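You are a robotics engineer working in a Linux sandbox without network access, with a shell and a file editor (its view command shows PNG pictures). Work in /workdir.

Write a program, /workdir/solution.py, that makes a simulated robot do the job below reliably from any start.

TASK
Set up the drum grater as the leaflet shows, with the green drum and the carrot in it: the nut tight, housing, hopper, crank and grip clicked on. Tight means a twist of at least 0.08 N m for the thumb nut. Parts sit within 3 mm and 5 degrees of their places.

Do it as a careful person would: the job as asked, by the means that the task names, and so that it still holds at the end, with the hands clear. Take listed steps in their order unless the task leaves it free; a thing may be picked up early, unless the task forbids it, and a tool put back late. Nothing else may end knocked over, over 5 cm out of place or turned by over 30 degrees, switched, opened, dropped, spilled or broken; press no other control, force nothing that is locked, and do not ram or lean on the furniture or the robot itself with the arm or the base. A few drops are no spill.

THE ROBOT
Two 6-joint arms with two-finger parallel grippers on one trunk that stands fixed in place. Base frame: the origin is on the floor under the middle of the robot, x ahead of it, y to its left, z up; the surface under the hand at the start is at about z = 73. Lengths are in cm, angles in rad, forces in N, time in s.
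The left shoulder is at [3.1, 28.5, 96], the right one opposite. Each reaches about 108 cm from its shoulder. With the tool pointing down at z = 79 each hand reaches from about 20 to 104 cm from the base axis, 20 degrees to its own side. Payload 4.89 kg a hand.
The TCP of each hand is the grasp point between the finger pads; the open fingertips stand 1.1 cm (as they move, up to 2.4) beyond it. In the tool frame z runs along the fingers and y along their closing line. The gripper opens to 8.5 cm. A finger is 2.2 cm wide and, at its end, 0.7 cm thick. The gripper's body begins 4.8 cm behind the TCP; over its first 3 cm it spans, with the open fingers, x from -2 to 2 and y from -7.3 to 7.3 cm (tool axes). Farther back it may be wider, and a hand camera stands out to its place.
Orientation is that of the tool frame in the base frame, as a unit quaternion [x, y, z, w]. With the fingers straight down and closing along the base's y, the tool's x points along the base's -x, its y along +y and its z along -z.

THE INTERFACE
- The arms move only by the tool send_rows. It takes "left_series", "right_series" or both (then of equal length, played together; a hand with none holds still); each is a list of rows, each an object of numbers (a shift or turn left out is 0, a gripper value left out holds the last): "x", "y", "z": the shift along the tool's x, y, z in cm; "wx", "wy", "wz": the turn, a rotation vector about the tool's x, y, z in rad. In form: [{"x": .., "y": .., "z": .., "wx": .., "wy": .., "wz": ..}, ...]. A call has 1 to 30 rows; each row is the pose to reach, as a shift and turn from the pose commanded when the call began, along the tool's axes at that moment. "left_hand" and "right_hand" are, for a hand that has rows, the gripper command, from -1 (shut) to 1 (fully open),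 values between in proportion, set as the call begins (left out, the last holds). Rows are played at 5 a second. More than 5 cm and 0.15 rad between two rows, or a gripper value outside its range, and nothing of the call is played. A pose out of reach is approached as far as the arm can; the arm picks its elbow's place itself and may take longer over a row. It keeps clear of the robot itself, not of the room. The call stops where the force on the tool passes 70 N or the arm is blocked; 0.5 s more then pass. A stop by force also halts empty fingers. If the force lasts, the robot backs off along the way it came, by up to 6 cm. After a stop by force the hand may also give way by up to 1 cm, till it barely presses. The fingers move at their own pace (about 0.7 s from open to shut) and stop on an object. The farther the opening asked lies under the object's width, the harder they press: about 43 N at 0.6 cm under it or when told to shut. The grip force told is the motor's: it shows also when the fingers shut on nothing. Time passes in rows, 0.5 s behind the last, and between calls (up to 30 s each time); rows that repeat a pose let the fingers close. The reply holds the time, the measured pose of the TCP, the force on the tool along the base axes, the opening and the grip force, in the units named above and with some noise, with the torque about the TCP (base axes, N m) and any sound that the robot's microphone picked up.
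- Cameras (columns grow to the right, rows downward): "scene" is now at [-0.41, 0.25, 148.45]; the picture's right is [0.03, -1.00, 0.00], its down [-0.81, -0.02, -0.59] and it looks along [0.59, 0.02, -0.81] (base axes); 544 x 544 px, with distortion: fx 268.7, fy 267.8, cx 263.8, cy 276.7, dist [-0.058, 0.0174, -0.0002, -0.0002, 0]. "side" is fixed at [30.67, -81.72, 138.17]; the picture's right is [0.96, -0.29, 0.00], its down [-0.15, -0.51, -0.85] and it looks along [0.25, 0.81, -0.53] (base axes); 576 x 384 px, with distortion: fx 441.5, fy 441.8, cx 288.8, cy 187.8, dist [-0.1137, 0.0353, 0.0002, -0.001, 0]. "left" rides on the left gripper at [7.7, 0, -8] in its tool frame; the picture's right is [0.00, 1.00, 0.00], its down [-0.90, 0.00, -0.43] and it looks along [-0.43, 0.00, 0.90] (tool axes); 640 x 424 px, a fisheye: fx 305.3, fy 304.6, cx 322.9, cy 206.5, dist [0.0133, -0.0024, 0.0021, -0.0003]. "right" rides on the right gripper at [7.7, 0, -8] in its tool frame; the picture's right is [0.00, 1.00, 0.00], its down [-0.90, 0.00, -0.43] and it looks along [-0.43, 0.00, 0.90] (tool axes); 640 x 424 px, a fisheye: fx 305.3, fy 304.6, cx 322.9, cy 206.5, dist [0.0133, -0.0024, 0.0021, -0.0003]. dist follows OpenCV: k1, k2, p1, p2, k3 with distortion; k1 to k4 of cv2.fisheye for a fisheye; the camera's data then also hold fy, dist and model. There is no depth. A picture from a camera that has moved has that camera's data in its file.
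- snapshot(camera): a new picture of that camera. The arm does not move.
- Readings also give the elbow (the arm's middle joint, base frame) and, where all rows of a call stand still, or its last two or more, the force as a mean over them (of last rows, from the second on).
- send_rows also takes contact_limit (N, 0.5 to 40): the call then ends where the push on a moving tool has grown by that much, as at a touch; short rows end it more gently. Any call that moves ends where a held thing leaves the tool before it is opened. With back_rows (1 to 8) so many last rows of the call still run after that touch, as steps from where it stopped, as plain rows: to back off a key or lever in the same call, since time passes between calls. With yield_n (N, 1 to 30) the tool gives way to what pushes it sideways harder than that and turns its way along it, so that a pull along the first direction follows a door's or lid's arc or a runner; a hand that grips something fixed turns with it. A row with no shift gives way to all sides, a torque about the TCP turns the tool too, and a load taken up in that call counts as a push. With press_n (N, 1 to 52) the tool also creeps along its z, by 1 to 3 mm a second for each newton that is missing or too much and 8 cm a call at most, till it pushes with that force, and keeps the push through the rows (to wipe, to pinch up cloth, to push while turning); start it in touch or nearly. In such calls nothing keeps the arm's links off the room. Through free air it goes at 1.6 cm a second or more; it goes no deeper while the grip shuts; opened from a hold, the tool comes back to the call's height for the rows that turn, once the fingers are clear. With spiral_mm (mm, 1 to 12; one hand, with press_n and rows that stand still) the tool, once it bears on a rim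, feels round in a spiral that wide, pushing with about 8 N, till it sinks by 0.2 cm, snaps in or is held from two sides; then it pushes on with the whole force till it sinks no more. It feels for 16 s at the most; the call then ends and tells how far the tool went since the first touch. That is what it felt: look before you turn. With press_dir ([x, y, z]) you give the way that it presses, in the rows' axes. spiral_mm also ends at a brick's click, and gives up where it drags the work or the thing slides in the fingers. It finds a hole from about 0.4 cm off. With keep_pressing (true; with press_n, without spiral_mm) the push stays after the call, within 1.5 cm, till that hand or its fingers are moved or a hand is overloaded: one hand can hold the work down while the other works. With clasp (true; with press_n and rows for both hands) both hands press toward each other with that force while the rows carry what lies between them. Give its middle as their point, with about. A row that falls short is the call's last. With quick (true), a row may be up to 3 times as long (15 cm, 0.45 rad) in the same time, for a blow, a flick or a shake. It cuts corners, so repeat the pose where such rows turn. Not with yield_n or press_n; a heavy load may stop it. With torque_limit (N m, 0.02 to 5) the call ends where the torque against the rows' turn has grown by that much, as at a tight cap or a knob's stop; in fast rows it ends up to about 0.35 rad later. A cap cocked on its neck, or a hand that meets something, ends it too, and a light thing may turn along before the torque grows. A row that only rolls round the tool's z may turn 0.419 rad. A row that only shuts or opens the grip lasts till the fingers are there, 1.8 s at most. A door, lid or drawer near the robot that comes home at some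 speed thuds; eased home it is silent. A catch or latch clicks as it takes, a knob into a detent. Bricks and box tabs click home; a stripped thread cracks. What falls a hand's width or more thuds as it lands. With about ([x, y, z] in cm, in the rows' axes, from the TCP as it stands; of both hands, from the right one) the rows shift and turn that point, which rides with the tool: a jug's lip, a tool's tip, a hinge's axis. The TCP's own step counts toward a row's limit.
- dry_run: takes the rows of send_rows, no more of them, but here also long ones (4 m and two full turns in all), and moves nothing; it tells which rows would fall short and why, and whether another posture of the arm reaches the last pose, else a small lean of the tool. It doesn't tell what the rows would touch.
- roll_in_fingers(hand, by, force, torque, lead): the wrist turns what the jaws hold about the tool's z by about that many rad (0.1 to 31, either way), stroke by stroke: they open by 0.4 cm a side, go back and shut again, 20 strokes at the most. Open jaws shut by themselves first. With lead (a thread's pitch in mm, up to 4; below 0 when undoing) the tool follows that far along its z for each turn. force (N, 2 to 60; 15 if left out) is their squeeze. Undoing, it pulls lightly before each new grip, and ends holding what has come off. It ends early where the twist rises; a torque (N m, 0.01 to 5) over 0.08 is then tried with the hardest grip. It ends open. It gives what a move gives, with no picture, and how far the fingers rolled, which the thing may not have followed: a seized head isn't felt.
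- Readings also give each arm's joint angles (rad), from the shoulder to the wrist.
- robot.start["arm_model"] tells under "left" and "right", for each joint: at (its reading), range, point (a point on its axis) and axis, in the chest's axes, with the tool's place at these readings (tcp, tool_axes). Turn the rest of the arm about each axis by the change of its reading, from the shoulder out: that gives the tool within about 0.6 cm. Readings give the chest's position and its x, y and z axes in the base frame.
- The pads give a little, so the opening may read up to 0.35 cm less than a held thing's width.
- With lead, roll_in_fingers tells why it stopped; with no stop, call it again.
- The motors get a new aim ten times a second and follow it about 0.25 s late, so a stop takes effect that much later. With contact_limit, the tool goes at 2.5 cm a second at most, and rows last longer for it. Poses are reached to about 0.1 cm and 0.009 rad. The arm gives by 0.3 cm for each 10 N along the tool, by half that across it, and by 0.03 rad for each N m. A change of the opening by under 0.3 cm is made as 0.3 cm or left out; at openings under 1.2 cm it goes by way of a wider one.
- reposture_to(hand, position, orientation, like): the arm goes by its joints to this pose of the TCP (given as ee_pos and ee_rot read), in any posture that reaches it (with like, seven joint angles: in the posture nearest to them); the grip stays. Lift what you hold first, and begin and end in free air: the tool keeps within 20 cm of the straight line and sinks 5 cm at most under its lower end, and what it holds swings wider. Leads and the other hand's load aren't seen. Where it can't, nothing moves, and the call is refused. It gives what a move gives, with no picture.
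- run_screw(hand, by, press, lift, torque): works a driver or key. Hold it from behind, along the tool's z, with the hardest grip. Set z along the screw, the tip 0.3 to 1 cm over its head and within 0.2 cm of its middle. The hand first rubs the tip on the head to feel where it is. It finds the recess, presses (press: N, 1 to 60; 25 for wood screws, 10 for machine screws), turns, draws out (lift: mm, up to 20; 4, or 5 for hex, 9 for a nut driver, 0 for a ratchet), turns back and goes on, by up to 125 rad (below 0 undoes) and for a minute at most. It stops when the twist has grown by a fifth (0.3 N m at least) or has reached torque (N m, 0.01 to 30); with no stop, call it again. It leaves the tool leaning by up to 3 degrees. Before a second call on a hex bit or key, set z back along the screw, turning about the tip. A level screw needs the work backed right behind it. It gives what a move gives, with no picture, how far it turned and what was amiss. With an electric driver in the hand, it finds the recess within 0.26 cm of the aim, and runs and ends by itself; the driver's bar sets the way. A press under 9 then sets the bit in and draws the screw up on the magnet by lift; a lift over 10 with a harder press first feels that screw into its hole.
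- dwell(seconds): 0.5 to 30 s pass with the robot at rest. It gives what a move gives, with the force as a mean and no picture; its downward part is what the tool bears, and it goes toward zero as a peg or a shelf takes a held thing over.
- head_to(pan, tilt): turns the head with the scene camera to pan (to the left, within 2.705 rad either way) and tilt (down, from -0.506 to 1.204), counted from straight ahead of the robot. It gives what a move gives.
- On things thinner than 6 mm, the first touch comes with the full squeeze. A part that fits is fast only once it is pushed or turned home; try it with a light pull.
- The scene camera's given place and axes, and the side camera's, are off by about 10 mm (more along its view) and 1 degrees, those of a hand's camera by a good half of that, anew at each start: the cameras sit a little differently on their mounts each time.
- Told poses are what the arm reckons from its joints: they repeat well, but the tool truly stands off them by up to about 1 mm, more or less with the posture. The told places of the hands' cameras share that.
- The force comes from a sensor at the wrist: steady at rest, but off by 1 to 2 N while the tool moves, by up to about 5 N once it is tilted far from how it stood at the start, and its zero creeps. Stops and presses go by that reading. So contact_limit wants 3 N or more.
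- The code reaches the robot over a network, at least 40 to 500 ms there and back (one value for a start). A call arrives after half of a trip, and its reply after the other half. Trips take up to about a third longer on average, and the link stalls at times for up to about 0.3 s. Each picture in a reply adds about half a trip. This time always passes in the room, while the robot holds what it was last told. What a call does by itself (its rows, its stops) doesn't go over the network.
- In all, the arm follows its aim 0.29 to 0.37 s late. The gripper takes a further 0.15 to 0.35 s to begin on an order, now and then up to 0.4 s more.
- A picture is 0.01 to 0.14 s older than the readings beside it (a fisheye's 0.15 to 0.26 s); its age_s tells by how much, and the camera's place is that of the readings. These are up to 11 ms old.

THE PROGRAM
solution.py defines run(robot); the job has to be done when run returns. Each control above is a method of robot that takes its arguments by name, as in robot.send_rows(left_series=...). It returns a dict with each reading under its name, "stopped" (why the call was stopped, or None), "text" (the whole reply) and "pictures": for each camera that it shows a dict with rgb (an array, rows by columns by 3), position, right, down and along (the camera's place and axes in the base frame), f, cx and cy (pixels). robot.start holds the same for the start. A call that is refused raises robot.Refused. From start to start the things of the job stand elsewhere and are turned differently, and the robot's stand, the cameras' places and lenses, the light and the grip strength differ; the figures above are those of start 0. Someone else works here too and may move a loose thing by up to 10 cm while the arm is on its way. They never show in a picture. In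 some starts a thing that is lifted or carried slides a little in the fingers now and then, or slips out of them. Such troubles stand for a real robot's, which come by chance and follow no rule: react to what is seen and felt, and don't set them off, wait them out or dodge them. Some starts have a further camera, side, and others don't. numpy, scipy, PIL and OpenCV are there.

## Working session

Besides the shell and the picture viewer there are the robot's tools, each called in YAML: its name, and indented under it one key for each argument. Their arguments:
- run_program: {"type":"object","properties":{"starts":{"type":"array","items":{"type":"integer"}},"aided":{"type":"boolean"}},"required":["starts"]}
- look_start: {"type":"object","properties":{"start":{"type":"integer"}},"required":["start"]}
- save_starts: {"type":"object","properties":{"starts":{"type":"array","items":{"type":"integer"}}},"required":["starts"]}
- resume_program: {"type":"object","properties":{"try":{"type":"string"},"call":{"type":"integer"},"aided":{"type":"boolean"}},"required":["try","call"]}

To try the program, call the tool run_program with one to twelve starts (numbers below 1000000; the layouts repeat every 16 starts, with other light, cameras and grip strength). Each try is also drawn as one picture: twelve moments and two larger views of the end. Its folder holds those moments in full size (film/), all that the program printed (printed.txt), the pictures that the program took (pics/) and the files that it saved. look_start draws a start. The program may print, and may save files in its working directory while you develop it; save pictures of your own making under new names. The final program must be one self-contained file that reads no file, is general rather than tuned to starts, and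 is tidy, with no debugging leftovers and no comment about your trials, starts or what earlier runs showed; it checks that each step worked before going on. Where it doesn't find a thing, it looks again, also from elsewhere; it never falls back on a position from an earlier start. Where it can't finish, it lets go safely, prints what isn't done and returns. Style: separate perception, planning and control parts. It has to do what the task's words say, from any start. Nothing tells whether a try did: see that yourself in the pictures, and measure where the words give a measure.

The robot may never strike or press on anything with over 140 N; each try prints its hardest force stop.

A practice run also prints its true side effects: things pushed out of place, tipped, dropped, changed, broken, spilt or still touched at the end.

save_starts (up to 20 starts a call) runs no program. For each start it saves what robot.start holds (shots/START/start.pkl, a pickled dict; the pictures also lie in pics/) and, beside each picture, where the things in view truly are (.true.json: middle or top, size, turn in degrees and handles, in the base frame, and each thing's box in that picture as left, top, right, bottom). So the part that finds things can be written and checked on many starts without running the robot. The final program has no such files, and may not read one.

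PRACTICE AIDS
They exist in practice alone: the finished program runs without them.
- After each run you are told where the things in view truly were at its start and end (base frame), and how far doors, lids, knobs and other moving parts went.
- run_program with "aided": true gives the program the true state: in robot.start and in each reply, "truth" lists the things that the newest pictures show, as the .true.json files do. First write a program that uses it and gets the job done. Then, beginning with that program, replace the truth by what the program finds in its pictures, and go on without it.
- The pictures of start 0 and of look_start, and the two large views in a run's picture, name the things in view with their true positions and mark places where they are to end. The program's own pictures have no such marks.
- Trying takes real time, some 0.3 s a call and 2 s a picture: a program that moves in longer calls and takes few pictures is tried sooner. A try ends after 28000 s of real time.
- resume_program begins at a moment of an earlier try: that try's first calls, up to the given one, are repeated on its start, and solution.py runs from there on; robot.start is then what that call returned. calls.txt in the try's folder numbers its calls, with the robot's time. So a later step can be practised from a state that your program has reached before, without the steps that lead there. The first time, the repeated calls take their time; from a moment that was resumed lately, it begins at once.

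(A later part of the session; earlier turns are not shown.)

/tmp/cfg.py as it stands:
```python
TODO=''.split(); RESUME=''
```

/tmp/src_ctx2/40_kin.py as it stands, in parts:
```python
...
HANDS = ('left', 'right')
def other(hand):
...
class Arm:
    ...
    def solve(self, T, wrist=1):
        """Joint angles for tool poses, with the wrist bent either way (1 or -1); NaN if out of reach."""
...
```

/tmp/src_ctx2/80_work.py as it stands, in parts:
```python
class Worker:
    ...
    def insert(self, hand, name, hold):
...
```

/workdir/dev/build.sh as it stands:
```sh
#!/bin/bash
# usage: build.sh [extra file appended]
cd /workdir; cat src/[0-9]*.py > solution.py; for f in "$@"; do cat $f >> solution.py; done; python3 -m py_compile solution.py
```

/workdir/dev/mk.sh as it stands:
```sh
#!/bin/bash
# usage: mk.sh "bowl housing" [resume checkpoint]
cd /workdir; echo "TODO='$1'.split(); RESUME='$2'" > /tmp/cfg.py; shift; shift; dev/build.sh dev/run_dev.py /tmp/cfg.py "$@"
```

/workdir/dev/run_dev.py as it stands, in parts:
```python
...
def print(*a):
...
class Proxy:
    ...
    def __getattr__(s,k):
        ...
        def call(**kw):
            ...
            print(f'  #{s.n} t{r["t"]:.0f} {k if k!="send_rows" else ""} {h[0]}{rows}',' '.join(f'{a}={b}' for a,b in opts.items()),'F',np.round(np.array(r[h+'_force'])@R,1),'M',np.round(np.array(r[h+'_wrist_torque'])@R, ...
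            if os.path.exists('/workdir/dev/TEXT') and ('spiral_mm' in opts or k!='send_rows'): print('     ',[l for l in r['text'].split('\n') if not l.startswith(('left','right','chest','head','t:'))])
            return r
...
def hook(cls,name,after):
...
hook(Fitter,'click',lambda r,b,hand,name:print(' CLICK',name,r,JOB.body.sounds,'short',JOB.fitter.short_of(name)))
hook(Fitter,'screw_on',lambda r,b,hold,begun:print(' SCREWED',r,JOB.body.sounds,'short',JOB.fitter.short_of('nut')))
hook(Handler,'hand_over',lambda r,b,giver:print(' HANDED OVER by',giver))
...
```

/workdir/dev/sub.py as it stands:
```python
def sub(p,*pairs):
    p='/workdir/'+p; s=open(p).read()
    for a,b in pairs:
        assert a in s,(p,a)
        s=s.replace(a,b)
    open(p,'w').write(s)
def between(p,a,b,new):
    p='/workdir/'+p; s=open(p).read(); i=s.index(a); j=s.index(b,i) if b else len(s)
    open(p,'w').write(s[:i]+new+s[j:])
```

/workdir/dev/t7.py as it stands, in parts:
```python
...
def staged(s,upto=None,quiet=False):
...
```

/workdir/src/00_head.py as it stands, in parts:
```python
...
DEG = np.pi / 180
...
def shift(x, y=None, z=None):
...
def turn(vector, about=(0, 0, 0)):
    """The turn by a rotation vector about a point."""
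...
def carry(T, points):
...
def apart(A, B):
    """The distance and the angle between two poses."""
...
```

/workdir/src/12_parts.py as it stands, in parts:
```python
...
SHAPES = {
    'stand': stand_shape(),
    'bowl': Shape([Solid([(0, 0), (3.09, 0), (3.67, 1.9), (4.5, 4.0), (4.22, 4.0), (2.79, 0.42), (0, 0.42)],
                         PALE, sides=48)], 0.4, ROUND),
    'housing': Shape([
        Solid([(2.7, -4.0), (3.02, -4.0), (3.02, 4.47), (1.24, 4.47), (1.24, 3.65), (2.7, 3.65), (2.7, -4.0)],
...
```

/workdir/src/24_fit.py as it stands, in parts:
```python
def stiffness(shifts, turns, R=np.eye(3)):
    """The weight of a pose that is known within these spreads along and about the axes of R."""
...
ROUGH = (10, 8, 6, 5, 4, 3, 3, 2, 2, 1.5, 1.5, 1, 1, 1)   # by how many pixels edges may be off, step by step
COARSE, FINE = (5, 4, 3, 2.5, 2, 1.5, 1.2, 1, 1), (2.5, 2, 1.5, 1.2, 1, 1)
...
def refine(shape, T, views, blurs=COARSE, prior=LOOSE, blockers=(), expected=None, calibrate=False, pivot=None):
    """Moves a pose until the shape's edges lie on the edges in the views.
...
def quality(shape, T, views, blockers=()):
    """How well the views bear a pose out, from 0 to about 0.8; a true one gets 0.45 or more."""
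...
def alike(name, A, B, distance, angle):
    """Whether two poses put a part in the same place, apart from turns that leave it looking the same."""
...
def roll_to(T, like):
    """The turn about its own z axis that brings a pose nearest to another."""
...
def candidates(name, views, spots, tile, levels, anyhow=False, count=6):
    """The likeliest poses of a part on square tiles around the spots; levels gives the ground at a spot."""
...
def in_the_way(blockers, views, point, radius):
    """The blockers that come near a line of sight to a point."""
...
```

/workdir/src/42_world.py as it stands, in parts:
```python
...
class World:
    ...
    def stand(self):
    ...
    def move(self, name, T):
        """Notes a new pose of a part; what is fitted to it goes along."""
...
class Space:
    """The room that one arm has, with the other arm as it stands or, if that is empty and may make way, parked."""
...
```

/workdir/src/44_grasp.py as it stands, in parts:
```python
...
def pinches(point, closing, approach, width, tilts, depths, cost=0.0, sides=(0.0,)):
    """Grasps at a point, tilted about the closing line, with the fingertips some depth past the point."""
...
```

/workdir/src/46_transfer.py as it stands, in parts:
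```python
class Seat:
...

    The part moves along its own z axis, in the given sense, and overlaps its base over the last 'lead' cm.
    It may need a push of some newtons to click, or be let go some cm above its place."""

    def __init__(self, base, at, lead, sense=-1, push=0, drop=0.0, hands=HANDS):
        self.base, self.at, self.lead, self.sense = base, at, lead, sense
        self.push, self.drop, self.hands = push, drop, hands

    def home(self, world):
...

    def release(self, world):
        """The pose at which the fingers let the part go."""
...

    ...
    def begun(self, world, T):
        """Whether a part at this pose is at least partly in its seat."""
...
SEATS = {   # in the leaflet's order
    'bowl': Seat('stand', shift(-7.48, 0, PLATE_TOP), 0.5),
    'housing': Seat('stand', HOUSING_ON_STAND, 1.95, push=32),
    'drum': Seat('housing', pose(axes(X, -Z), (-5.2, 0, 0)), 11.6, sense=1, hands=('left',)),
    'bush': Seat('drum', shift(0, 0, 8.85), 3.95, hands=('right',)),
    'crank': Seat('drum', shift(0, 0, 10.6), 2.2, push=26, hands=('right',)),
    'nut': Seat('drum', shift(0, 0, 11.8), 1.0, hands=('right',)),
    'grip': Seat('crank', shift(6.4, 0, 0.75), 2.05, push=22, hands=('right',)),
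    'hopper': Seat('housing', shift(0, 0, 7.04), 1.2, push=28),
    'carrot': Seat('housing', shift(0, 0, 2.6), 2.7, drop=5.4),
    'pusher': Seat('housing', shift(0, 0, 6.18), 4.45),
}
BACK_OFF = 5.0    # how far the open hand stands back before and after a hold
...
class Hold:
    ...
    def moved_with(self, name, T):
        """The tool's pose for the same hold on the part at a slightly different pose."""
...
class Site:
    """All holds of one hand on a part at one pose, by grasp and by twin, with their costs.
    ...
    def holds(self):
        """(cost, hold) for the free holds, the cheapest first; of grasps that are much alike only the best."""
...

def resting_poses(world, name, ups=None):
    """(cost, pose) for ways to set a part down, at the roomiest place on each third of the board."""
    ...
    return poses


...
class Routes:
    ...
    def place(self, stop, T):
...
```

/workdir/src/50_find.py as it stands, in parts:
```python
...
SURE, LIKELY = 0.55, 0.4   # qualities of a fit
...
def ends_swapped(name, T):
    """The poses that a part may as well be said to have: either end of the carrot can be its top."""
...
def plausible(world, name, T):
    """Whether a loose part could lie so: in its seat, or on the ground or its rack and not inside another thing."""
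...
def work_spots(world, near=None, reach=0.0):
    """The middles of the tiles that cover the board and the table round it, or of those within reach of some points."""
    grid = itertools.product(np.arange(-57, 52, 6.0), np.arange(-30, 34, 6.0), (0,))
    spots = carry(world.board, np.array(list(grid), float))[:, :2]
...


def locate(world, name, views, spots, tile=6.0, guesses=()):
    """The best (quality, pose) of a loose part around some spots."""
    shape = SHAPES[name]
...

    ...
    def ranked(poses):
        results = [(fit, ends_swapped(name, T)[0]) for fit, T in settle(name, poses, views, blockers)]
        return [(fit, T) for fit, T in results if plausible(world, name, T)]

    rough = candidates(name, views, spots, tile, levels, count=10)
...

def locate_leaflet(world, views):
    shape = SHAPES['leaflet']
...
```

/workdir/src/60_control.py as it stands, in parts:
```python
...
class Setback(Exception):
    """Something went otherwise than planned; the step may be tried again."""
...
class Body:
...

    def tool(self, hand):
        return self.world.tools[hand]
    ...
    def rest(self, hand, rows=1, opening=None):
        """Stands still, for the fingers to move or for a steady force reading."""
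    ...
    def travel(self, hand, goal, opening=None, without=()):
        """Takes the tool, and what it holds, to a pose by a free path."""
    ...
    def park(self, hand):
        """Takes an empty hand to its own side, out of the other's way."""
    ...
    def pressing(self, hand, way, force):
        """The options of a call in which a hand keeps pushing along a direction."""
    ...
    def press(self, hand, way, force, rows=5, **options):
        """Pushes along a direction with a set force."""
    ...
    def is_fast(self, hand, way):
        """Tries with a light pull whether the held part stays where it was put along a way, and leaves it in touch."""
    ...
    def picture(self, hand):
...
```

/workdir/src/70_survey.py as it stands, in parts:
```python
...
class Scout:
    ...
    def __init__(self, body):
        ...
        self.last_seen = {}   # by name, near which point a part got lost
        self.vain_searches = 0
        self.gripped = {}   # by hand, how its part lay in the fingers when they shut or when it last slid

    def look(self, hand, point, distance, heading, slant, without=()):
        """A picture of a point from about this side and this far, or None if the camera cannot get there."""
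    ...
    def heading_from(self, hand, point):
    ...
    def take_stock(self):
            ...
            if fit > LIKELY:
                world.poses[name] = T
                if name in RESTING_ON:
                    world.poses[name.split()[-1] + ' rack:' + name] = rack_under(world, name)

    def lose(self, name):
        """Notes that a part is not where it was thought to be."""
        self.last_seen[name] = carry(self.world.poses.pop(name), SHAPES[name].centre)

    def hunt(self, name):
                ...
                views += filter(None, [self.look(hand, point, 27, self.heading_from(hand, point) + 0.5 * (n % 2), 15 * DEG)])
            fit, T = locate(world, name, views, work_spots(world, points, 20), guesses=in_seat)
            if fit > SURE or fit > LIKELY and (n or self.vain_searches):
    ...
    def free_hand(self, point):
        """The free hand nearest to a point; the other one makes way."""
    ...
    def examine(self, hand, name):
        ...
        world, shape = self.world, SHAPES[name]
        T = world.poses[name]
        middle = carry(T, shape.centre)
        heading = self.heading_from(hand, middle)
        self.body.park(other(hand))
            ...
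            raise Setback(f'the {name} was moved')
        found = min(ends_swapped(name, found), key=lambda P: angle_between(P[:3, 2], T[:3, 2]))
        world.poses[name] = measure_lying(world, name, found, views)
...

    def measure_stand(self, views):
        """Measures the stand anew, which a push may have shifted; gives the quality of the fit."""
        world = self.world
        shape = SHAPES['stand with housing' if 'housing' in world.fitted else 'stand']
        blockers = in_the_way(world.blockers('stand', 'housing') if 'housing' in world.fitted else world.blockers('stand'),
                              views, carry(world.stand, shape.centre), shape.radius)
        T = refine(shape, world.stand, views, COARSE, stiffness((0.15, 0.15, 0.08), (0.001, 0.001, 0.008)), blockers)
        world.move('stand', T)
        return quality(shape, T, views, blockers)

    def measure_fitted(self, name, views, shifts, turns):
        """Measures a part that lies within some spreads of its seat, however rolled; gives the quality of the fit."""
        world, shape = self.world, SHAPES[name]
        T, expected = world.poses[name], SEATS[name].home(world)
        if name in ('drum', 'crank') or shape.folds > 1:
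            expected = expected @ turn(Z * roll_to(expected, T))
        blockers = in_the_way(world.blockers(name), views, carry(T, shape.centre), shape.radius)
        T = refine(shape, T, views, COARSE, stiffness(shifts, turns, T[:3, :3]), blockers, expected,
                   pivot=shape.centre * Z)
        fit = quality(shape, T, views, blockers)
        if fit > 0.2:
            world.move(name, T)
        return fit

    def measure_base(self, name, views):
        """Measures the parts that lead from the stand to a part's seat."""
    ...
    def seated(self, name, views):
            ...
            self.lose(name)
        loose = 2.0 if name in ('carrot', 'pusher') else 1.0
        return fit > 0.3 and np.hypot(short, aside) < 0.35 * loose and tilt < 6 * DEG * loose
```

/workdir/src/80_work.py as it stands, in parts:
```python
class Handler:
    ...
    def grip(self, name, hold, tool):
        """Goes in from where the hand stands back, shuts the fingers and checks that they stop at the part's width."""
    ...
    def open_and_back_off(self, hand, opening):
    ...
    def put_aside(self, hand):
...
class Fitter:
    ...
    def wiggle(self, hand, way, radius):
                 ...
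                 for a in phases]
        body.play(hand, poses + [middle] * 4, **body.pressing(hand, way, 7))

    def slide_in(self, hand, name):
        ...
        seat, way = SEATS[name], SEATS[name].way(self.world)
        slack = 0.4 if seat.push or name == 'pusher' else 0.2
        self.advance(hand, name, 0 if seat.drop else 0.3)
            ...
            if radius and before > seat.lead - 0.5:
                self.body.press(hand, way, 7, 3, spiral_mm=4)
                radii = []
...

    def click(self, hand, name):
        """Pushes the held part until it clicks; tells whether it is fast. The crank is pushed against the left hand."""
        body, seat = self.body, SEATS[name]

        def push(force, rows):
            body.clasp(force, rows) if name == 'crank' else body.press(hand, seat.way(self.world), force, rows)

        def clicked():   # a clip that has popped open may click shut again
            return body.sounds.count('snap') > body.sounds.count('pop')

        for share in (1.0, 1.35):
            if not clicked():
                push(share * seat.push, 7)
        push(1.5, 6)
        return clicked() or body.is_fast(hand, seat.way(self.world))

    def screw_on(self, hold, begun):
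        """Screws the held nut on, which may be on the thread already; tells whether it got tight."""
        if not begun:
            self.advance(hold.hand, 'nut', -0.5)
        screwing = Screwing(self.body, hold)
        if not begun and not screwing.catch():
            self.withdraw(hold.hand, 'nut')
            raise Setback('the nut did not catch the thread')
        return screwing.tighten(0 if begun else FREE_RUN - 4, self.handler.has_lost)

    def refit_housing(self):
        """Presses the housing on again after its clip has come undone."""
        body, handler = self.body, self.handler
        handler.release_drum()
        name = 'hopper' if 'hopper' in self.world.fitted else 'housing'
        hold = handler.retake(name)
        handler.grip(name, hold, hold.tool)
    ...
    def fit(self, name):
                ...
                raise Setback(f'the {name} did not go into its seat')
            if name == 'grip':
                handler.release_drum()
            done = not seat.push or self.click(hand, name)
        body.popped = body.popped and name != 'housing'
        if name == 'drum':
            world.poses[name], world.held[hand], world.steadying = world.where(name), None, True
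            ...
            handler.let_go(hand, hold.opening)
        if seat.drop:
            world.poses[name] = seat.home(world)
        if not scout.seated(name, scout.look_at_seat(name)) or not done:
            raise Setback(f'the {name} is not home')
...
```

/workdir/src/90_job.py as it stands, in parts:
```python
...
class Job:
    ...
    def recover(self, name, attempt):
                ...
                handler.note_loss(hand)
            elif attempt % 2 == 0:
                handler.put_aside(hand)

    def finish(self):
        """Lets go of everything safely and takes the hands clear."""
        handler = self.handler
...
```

View /workdir/runs/014_start17/film.png

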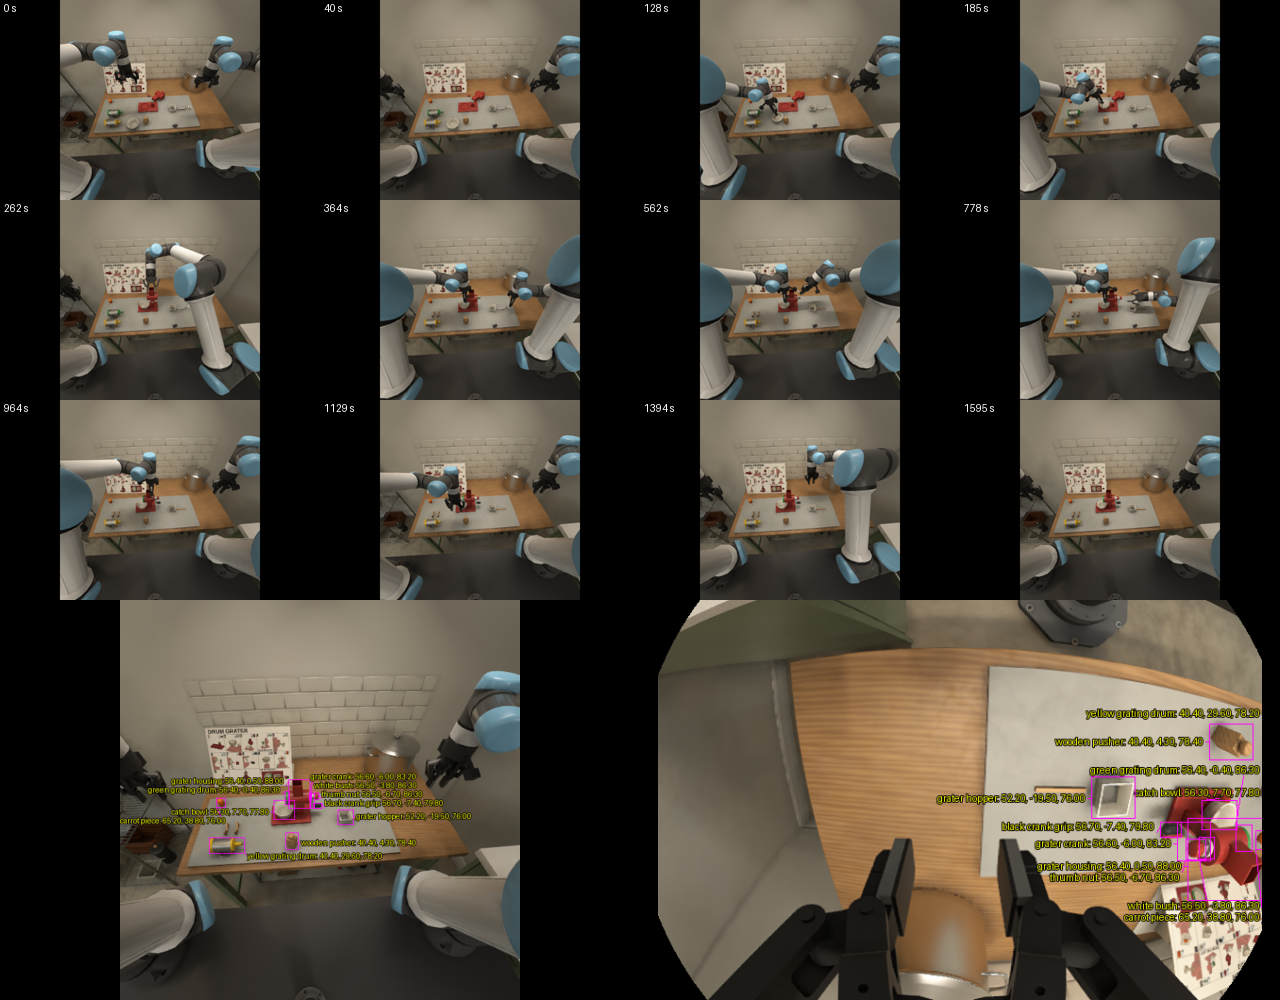

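```bash
cd /workdir; cat > /tmp/e1.py <<'E'
import sys; sys.path.insert(0,'/workdir/dev')
from sub import *
sub('src/46_transfer.py',
 ("""    It may need a push of some newtons to click, or be let go some cm above its place.\"\"\"

    def __init__(self, base, at, lead, sense=-1, push=0, drop=0.0, hands=HANDS):
        self.base, self.at, self.lead, self.sense = base, at, lead, sense
        self.push, self.drop, self.hands = push, drop, hands
""","""    It may have to click in, or be let go some cm above its place.\"\"\"

    def __init__(self, base, at, lead, sense=-1, clicks=False, drop=0.0, play=0.35, hands=HANDS):
        self.base, self.at, self.lead, self.sense = base, at, lead, sense
        self.clicks, self.drop, self.play, self.hands = clicks, drop, play, hands
"""),
 ("""    def release(self, world):""","""    def rolled_home(self, world, T):
        \"\"\"The pose in the seat that is rolled about the way like another.\"\"\"
        home = self.home(world)
        return home @ turn(Z * roll_to(home, T))

    def release(self, world):"""),
 ("1.95, push=32)","1.95, clicks=True)"),
 ("3.95, hands=","3.95, play=0.6, hands="),
 ("2.2, push=26,","2.2, clicks=True,"),
 ("2.05, push=22,","2.05, clicks=True,"),
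 ("1.2, push=28)","1.2, clicks=True)"),
 ("2.7, drop=5.4)","2.7, drop=5.4, play=0.7)"),
 ("6.18), 4.45)","6.18), 4.45, play=0.7)"),
 ("""def resting_poses(world""","""def squeeze_hold(world):
    \"\"\"The hold that has the crank's back under one pad and the end of its grip under the other, or None.\"\"\"
    grasps = pinches([0, 0, 1.43], Z, -X, 4.3, (0,), (0.9,))
    options = []
    for hand in HANDS:
        space = Space(world, hand, ['crank', 'grip'], making_way=True)
        site = Site(space, 'grip', SEATS['grip'].home(world), travel=0.0, grasps=grasps, slacks=(2.0, 1.5), upright=0.2)
        options += itertools.islice(site.holds(), 1)
    return min(options, key=lambda option: option[0], default=(np.inf, None))[1]


def resting_poses(world"""))
sub('src/50_find.py',("np.arange(-57, 52, 6.0), np.arange(-30, 34, 6.0)","np.arange(-51, 47, 6.0), np.arange(-24, 29, 6.0)"),
 ("""def locate_leaflet(""","""def relocate_stand(world, shape, views, blockers):
    \"\"\"The best (quality, pose) of the stand after it has been shifted by up to a hand's width.\"\"\"
    guesses = candidates('stand', views, work_spots(world, [carry(world.stand, SHAPES['stand'].centre)], 14), 6.0,
                         lambda spot: [world.level])
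    guesses += [world.stand @ shift(x, y, 0) for x, y in ((0, 0), (-2, 0), (2, 0), (0, -2), (0, 2))]
    fits = [refine(shape, T, views, ROUGH, stiffness((3, 3, 0.08), (0.002, 0.002, 1.0)), blockers)
            for T in guesses if apart(T, world.stand)[1] < 45 * DEG]
    return max(((quality(shape, T, views, blockers), T) for T in fits), key=lambda r: r[0])


def locate_leaflet("""),
 ("""def locate(world, name, views, spots, tile=6.0, guesses=()):
    \"\"\"The best (quality, pose) of a loose part around some spots.\"\"\"""",
  """def locate(world, name, views, spots, tile=6.0, guesses=(), refuted=()):
    \"\"\"The best (quality, pose) of a loose part around some spots, other than at poses that have proved false.\"\"\""""),
 ("return [(fit, T) for fit, T in results if plausible(world, name, T)]",
  "return [(fit, T) for fit, T in results\n                if plausible(world, name, T) and not any(alike(name, T, false, 2.0, 4.0) for false in refuted)]"))
between('src/70_survey.py',"    def measure_stand(","    def measure_fitted(",'''    def measure_stand(self, views):
        """Measures the stand anew, which a push may have shifted; gives the quality of the fit."""
        world = self.world
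        shape = SHAPES['stand with housing' if 'housing' in world.fitted else 'stand']
        blockers = in_the_way(world.blockers('stand', 'housing') if 'housing' in world.fitted else world.blockers('stand'),
                              views, carry(world.stand, shape.centre), shape.radius)
        T = refine(shape, world.stand, views, COARSE, stiffness((0.15, 0.15, 0.08), (0.001, 0.001, 0.008)), blockers)
        fit = quality(shape, T, views, blockers)
        if fit < LIKELY + 0.05 and not any(world.held.values()):
            found = relocate_stand(world, shape, views, [] if len(world.fitted) > 1 else blockers)
            fit, T = found if found[0] > max(LIKELY, fit + 0.1) else (fit, T)
        world.move('stand', T)
        return fit

    def check_stand(self):
        """Looks whether the stand is still in its place."""
        point = carry(self.world.stand, np.array([-3.0, 0, 3]))
        hand = self.free_hand(point)
        views = [self.look(hand, point, 28, self.heading_from(hand, point) + side * 30 * DEG, 35 * DEG) for side in (-1, 1)]
        if any(views):
            self.measure_stand([view for view in views if view])

''')
sub('src/70_survey.py',
 ("""        T, expected = world.poses[name], SEATS[name].home(world)
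        if name in ('drum', 'crank') or shape.folds > 1:
            expected = expected @ turn(Z * roll_to(expected, T))
""","""        T = world.poses[name]
        expected = SEATS[name].home(world) if name == 'housing' else SEATS[name].rolled_home(world, T)
"""),
 ("""        loose = 2.0 if name in ('carrot', 'pusher') else 1.0
        return fit > 0.3 and np.hypot(short, aside) < 0.35 * loose and tilt < 6 * DEG * loose""",
  """        return fit > 0.3 and np.hypot(short, aside) < SEATS[name].play and tilt < 0.3 * SEATS[name].play"""),
 ("""        self.vain_searches = 0
""","""        self.unconfirmed = {}   # by name, where a search has found a part that has not yet been seen from nearby
        self.refuted = {name: [] for name in SEATS}
        self.vain_searches = 0
"""),
 ("""        self.last_seen[name] = carry(self.world.poses.pop(name), SHAPES[name].centre)
""","""        T = self.world.poses.pop(name)
        if name in self.unconfirmed:
            self.refuted[name].append(self.unconfirmed.pop(name))
        else:
            self.last_seen[name] = carry(T, SHAPES[name].centre)
"""),
 ("guesses=in_seat)","guesses=in_seat, refuted=self.refuted[name])"),
 ("""                world.poses[name] = T
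                return
        self.vain""","""                world.poses[name] = T
                if not seat.begun(world, T):
                    self.unconfirmed[name] = T
                return
        self.vain"""),
 ("""        found = min(ends_swapped(name, found)""","""        self.unconfirmed.pop(name, None)
        found = min(ends_swapped(name, found)"""))
between('src/80_work.py',"    def click(","    def screw_on(",'''    def click(self, hand, name):
        """Pushes the held part harder and harder until it clicks; tells whether it is fast.

        The crank is pushed against the left hand, in small steps so that the stand never takes much of the push."""
        body, way = self.body, SEATS[name].way(self.world)
        push = body.clasp if name == 'crank' else functools.partial(body.press, hand, way)
        forces = [5, 10, 14, 18, 22, 26, 31] if name == 'crank' else [12, 16, 20, 24, 28, 34]
        for force in forces:
            if body.has_clicked():
                break
            push(force, 4)
        for force in [*(range(force - 8, 4, -7) if name == 'crank' else ()), 1.5]:
            push(force, 4)
        return body.has_clicked() or body.is_fast(hand, way)

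    def squeeze_grip(self):
        """Clicks the grip on by squeezing it and the crank in one hand, which leaves the stand unloaded; tells whether it did."""
        body, world, scout, handler = self.body, self.world, self.scout, self.handler
        handler.release_drum()
        hold = squeeze_hold(world)
        if not hold:
            raise Setback('there is no way to squeeze the grip on')
        body.park(other(hold.hand))
        body.travel(hold.hand, hold.tool @ shift(0, 0, -BACK_OFF), hold.opening)
        scout.measure_base('grip', [body.picture(hold.hand)])
        handler.grip('grip', hold, hold.moved_with('grip', SEATS['grip'].home(world)))
        body.rest(hold.hand, 2)
        closed_up = world.gaps[hold.hand] < hold.grasp.width + 0.1
        handler.open_and_back_off(hold.hand, hold.opening)
        return body.has_clicked() or closed_up

''')
sub('src/80_work.py',("0.4 if seat.push or","0.4 if seat.clicks or"),
 ("""            if name == 'grip':
                handler.release_drum()
            done = not seat.push or self.click(hand, name)
""","""            done = not seat.clicks or name == 'grip' or self.click(hand, name)
"""),
 ("""        if seat.drop:
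            world.poses[name] = seat.home(world)
""","""        if name == 'grip':
            done = self.squeeze_grip()
        if done and (seat.clicks or seat.drop):
            world.poses[name] = seat.rolled_home(world, world.poses[name])
"""),
 ("**body.pressing(hand, way, 7))","**body.pressing(hand, way, 6))"),("self.body.press(hand, way, 7, 3, spiral_mm=4)","self.body.press(hand, way, 6, 3, spiral_mm=4)"))
sub('src/60_control.py',("""    def tool(self, hand):""","""    def has_clicked(self):
        \"\"\"Whether a click was heard since the last taring, other than that of a clip which had popped open.\"\"\"
        return self.sounds.count('snap') > self.sounds.count('pop')

    def tool(self, hand):"""))
sub('src/90_job.py',("""            elif attempt % 2 == 0:
                handler.put_aside(hand)
""","""            elif attempt % 2 == 0:
                handler.put_aside(hand)
        if attempt % 2 == 0:
            self.scout.check_stand()
"""))
sub('dev/run_dev.py',("hook(Fitter,'screw_on'","hook(Fitter,'squeeze_grip',lambda r,b:print(' SQUEEZED',r,JOB.body.sounds))\nhook(Fitter,'screw_on'"))
E
python3 /tmp/e1.py; dev/build.sh; grep -n "\.push\b" src/*.py
cat > dev/t11.py <<'E'
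__name__='x'
exec(open('/workdir/dev/t7.py').read())
for s in map(int,sys.argv[1:]):
    w=staged(s,'hopper',True); t=time.time()
    h=squeeze_hold(w)
    print(s,None if h is None else (h.hand,h.opening,(h.tool[:3,2]@w.stand[:3,:3]).round(2),(h.tool[:3,0]@w.stand[:3,:3]).round(2),w.arms[h.hand].solve(h.tool)[0].round(2)),round(time.time()-t,1))
E
export OPENBLAS_NUM_THREADS=1; python3 dev/t11.py 0 1 2 3 4 5 6 8 11 12 13 14 15
```

```text
0 ('left', np.float64(6.3), array([ 0.  ,  0.87, -0.5 ]), array([ 0.  , -0.5 , -0.87]), array([0.72, 1.02, 1.58, 3.52, 2.18, 0.41])) 0.2
1 ('right', np.float64(6.3), array([-0.  , -0.87, -0.5 ]), array([ 0.  , -0.5 ,  0.87]), array([0.26, 1.07, 0.9 , 0.93, 1.35, 0.13])) 0.2
2 ('left', np.float64(6.3), array([ 0.  ,  0.87, -0.5 ]), array([ 0.  , -0.5 , -0.87]), array([0.72, 1.02, 1.58, 3.52, 2.17, 0.41])) 0.2
3 ('right', np.float64(6.3), array([ 0.  , -0.87, -0.5 ]), array([-0.  , -0.5 ,  0.87]), array([0.18, 1.16, 0.72, 0.84, 1.41, 0.09])) 0.2
4 ('left', np.float64(6.3), array([-0.  ,  0.87, -0.5 ]), array([-0.  , -0.5 , -0.87]), array([0.77, 0.98, 1.69, 3.56, 2.22, 0.45])) 0.3
5 ('left', np.float64(6.3), array([ 0.  ,  0.87, -0.5 ]), array([0.  , 0.5 , 0.87]), array([ 0.62,  1.24,  0.87,  2.38,  2.59, -1.89])) 0.2
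6 ('left', np.float64(6.3), array([ 0.  ,  0.87, -0.5 ]), array([ 0.  , -0.5 , -0.87]), array([0.77, 1.18, 1.16, 3.23, 2.22, 0.46])) 0.2
8 ('left', np.float64(6.3), array([-0.  ,  0.87, -0.5 ]), array([ 0.  , -0.5 , -0.87]), array([0.82, 1.12, 1.29, 3.28, 2.26, 0.49])) 0.2
11 ('left', np.float64(6.3), array([-0.  ,  0.87, -0.5 ]), array([-0.  , -0.5 , -0.87]), array([0.62, 1.12, 1.33, 3.4 , 2.1 , 0.34])) 0.2
12 ('left', np.float64(6.3), array([-0.  ,  0.87, -0.5 ]), array([-0.  , -0.5 , -0.87]), array([0.72, 1.02, 1.59, 3.52, 2.17, 0.41])) 0.2
13 ('left', np.float64(6.3), array([-0.  ,  0.87, -0.5 ]), array([-0.  , -0.5 , -0.87]), array([0.68, 1.17, 1.18, 3.29, 2.14, 0.38])) 0.2
14 ('left', np.float64(6.3), array([ 0.  ,  0.87, -0.5 ]), array([-0.  , -0.5 , -0.87]), array([0.72, 1.11, 1.33, 3.35, 2.18, 0.42])) 0.2
15 ('left', np.float64(6.3), array([ 0.  ,  0.87, -0.5 ]), array([ 0.  , -0.5 , -0.87]), array([0.77, 0.98, 1.69, 3.56, 2.22, 0.45])) 0.3
```

```bash
cd /workdir; python3 - <<'E'
import sys; sys.path.insert(0,'/workdir/dev')
from sub import *
sub('src/46_transfer.py',("""slacks=(2.0, 1.5), upright=0.2)
""","""slacks=(2.0, 1.5), upright=0.2)
        site.cost[site.tools[..., 2, 0] < 0] += 1.0   # better with the camera on top
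"""))
E
export OPENBLAS_NUM_THREADS=1; python3 dev/t11.py 0 1 2 3 4 5 6 8 11 12 13 14 15
dev/mk.sh "crank nut grip hopper carrot pusher" /workdir/runs/014_start18/ck_crank.pkl
```

```text
0 ('left', np.float64(6.3), array([ 0.  ,  0.87, -0.5 ]), array([-0.  ,  0.5 ,  0.87]), array([ 0.72,  1.02,  1.58,  3.52,  2.18, -2.73])) 0.2
1 ('right', np.float64(6.3), array([-0.  , -0.87, -0.5 ]), array([ 0.  , -0.5 ,  0.87]), array([0.26, 1.07, 0.9 , 0.93, 1.35, 0.13])) 0.2
2 ('left', np.float64(6.3), array([ 0.  ,  0.87, -0.5 ]), array([-0.  ,  0.5 ,  0.87]), array([ 0.72,  1.02,  1.58,  3.52,  2.17, -2.73])) 0.2
3 ('right', np.float64(6.3), array([ 0.  , -0.87, -0.5 ]), array([-0.  , -0.5 ,  0.87]), array([0.18, 1.16, 0.72, 0.84, 1.41, 0.09])) 0.1
4 ('left', np.float64(6.3), array([-0.  ,  0.87, -0.5 ]), array([0.  , 0.5 , 0.87]), array([ 0.77,  0.98,  1.69,  3.56,  2.22, -2.69])) 0.2
5 ('left', np.float64(6.3), array([ 0.  ,  0.87, -0.5 ]), array([0.  , 0.5 , 0.87]), array([ 0.62,  1.24,  0.87,  2.38,  2.59, -1.89])) 0.1
6 ('left', np.float64(6.3), array([ 0.  ,  0.87, -0.5 ]), array([-0.  ,  0.5 ,  0.87]), array([ 0.77,  1.18,  1.16,  3.23,  2.22, -2.69])) 0.2
8 ('left', np.float64(6.3), array([-0.  ,  0.87, -0.5 ]), array([-0.  ,  0.5 ,  0.87]), array([ 0.82,  1.12,  1.29,  3.28,  2.26, -2.65])) 0.2
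11 ('left', np.float64(6.3), array([-0.  ,  0.87, -0.5 ]), array([0.  , 0.5 , 0.87]), array([ 0.62,  1.12,  1.33,  3.4 ,  2.1 , -2.8 ])) 0.1
12 ('left', np.float64(6.3), array([-0.  ,  0.87, -0.5 ]), array([0.  , 0.5 , 0.87]), array([ 0.72,  1.02,  1.59,  3.52,  2.17, -2.73])) 0.2
13 ('left', np.float64(6.3), array([-0.  ,  0.87, -0.5 ]), array([0.  , 0.5 , 0.87]), array([ 0.68,  1.17,  1.18,  3.29,  2.14, -2.76])) 0.2
14 ('left', np.float64(6.3), array([ 0.  ,  0.87, -0.5 ]), array([0.  , 0.5 , 0.87]), array([ 0.72,  1.11,  1.33,  3.35,  2.18, -2.73])) 0.2
15 ('left', np.float64(6.3), array([ 0.  ,  0.87, -0.5 ]), array([-0.  ,  0.5 ,  0.87]), array([ 0.77,  0.98,  1.69,  3.56,  2.22, -2.69])) 0.2
```

```bash
cd /workdir; dev/mk.sh ""
```

```text
(no output)
```

run_program:
  starts: [19,21]

```text
start 19: the program ran to its end; ended at 1178 s after 535 calls; force stops 0; side effects: none; picture: runs/015_start19/film.png
truly, at the start (base frame, cm): catch bowl middle [43.8, 6.9, 76.2], turned 33.0 degrees; green grating drum middle [54.9, 24.6, 78.2], turned 113.0 degrees; white bush middle [52.1, -27.2, 75.0], turned -88.0 degrees; carrot piece middle [61.4, 10.2, 76.0], turned -144.0 degrees; wooden pusher middle [70.8, -1.7, 78.4], turned 75.0 degrees; grater housing middle [47.1, -8.0, 77.0], turned 5.0 degrees; grater crank middle [56.9, -33.1, 76.4], turned -90.0 degrees; thumb nut middle [58.6, -18.1, 75.1], turned 31.0 degrees; black crank grip middle [43.1, -23.7, 75.3], turned -158.0 degrees; grater hopper middle [76.3, -19.9, 75.6], turned 82.0 degrees; yellow grating drum middle [45.4, 24.6, 78.2], turned 167.0 degrees; grater stand middle [61.4, -2.5, 78.6], turned -90.0 degrees; grey parts board middle [56.9, -2.0, 74.9], turned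 -90.0 degrees; grater leaflet middle [94.8, 20.5, 86.3], turned -91.0 degrees; stock pot lid middle [90.4, -55.0, 94.4], turned -78.0 degrees
truly, at the end (base frame, cm): catch bowl middle [61.5, 0.4, 77.8], turned 11.0 degrees; green grating drum middle [61.4, -7.7, 86.3], turned 175.0 degrees; white bush middle [61.4, -11.1, 86.3], turned 180.0 degrees; carrot piece middle [61.3, -6.5, 90.7], turned -146.0 degrees; wooden pusher middle [70.8, -1.7, 78.4], turned 75.0 degrees; grater housing middle [61.5, -6.8, 87.9], turned -90.0 degrees; grater crank middle [61.5, -13.3, 83.2], turned 4.0 degrees; thumb nut middle [61.5, -14.1, 86.3], turned 0.0 degrees; black crank grip middle [61.6, -14.5, 79.9], turned -2.0 degrees; grater hopper middle [61.5, -6.6, 95.3], turned 90.0 degrees; yellow grating drum middle [45.4, 24.6, 78.2], turned 168.0 degrees
real 1788 cpu 114

start 21: the program ran to its end; ended at 642 s after 285 calls; force stops 0; side effects: none; picture: runs/015_start21/film.png
truly, at the start (base frame, cm): catch bowl middle [58.3, 2.3, 76.2], turned -72.0 degrees; green grating drum middle [49.7, 20.9, 78.2], turned 163.0 degrees; white bush middle [87.8, -23.9, 75.0], turned -22.0 degrees; carrot piece middle [48.6, 32.4, 76.0], turned -82.0 degrees; wooden pusher middle [57.7, 22.2, 78.4], turned 170.0 degrees; grater housing middle [91.8, 7.4, 76.8], turned 91.0 degrees; grater crank middle [91.9, -18.5, 76.4], turned -45.0 degrees; thumb nut middle [82.6, -15.3, 75.1], turned 166.0 degrees; black crank grip middle [87.2, -4.5, 75.3], turned -104.0 degrees; grater hopper middle [97.0, -14.4, 76.0], turned 144.0 degrees; yellow grating drum middle [43.0, 14.1, 78.2], turned -145.0 degrees; grater stand middle [73.5, 6.3, 78.6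], turned -45.0 degrees; grey parts board middle [69.9, 3.5, 74.9], turned -45.0 degrees; grater leaflet middle [79.1, 43.2, 86.3], turned -49.0 degrees
truly, at the end (base frame, cm): catch bowl middle [71.4, 8.3, 77.8], turned 162.0 degrees; green grating drum middle [77.2, 2.6, 86.3], turned 69.0 degrees; white bush middle [56.3, 11.7, 75.0], turned -22.0 degrees; carrot piece middle [48.7, 32.4, 76.0], turned -82.0 degrees; wooden pusher middle [57.7, 22.2, 78.4], turned 170.0 degrees; grater housing middle [76.5, 3.3, 88.0], turned -45.0 degrees; grater crank middle [91.9, -18.5, 76.4], turned -45.0 degrees; thumb nut middle [82.6, -15.3, 75.1], turned 166.0 degrees; black crank grip middle [87.2, -4.5, 75.3], turned -104.0 degrees; grater hopper middle [97.0, -14.4, 76.0], turned 144.0 degrees; yellow grating drum middle [43.0, 14.1, 78.2], turned -144.0 degrees; grater leaflet middle [79.1, 43.2, 86.3], turned -49.0 degrees
real 838 cpu 59
```

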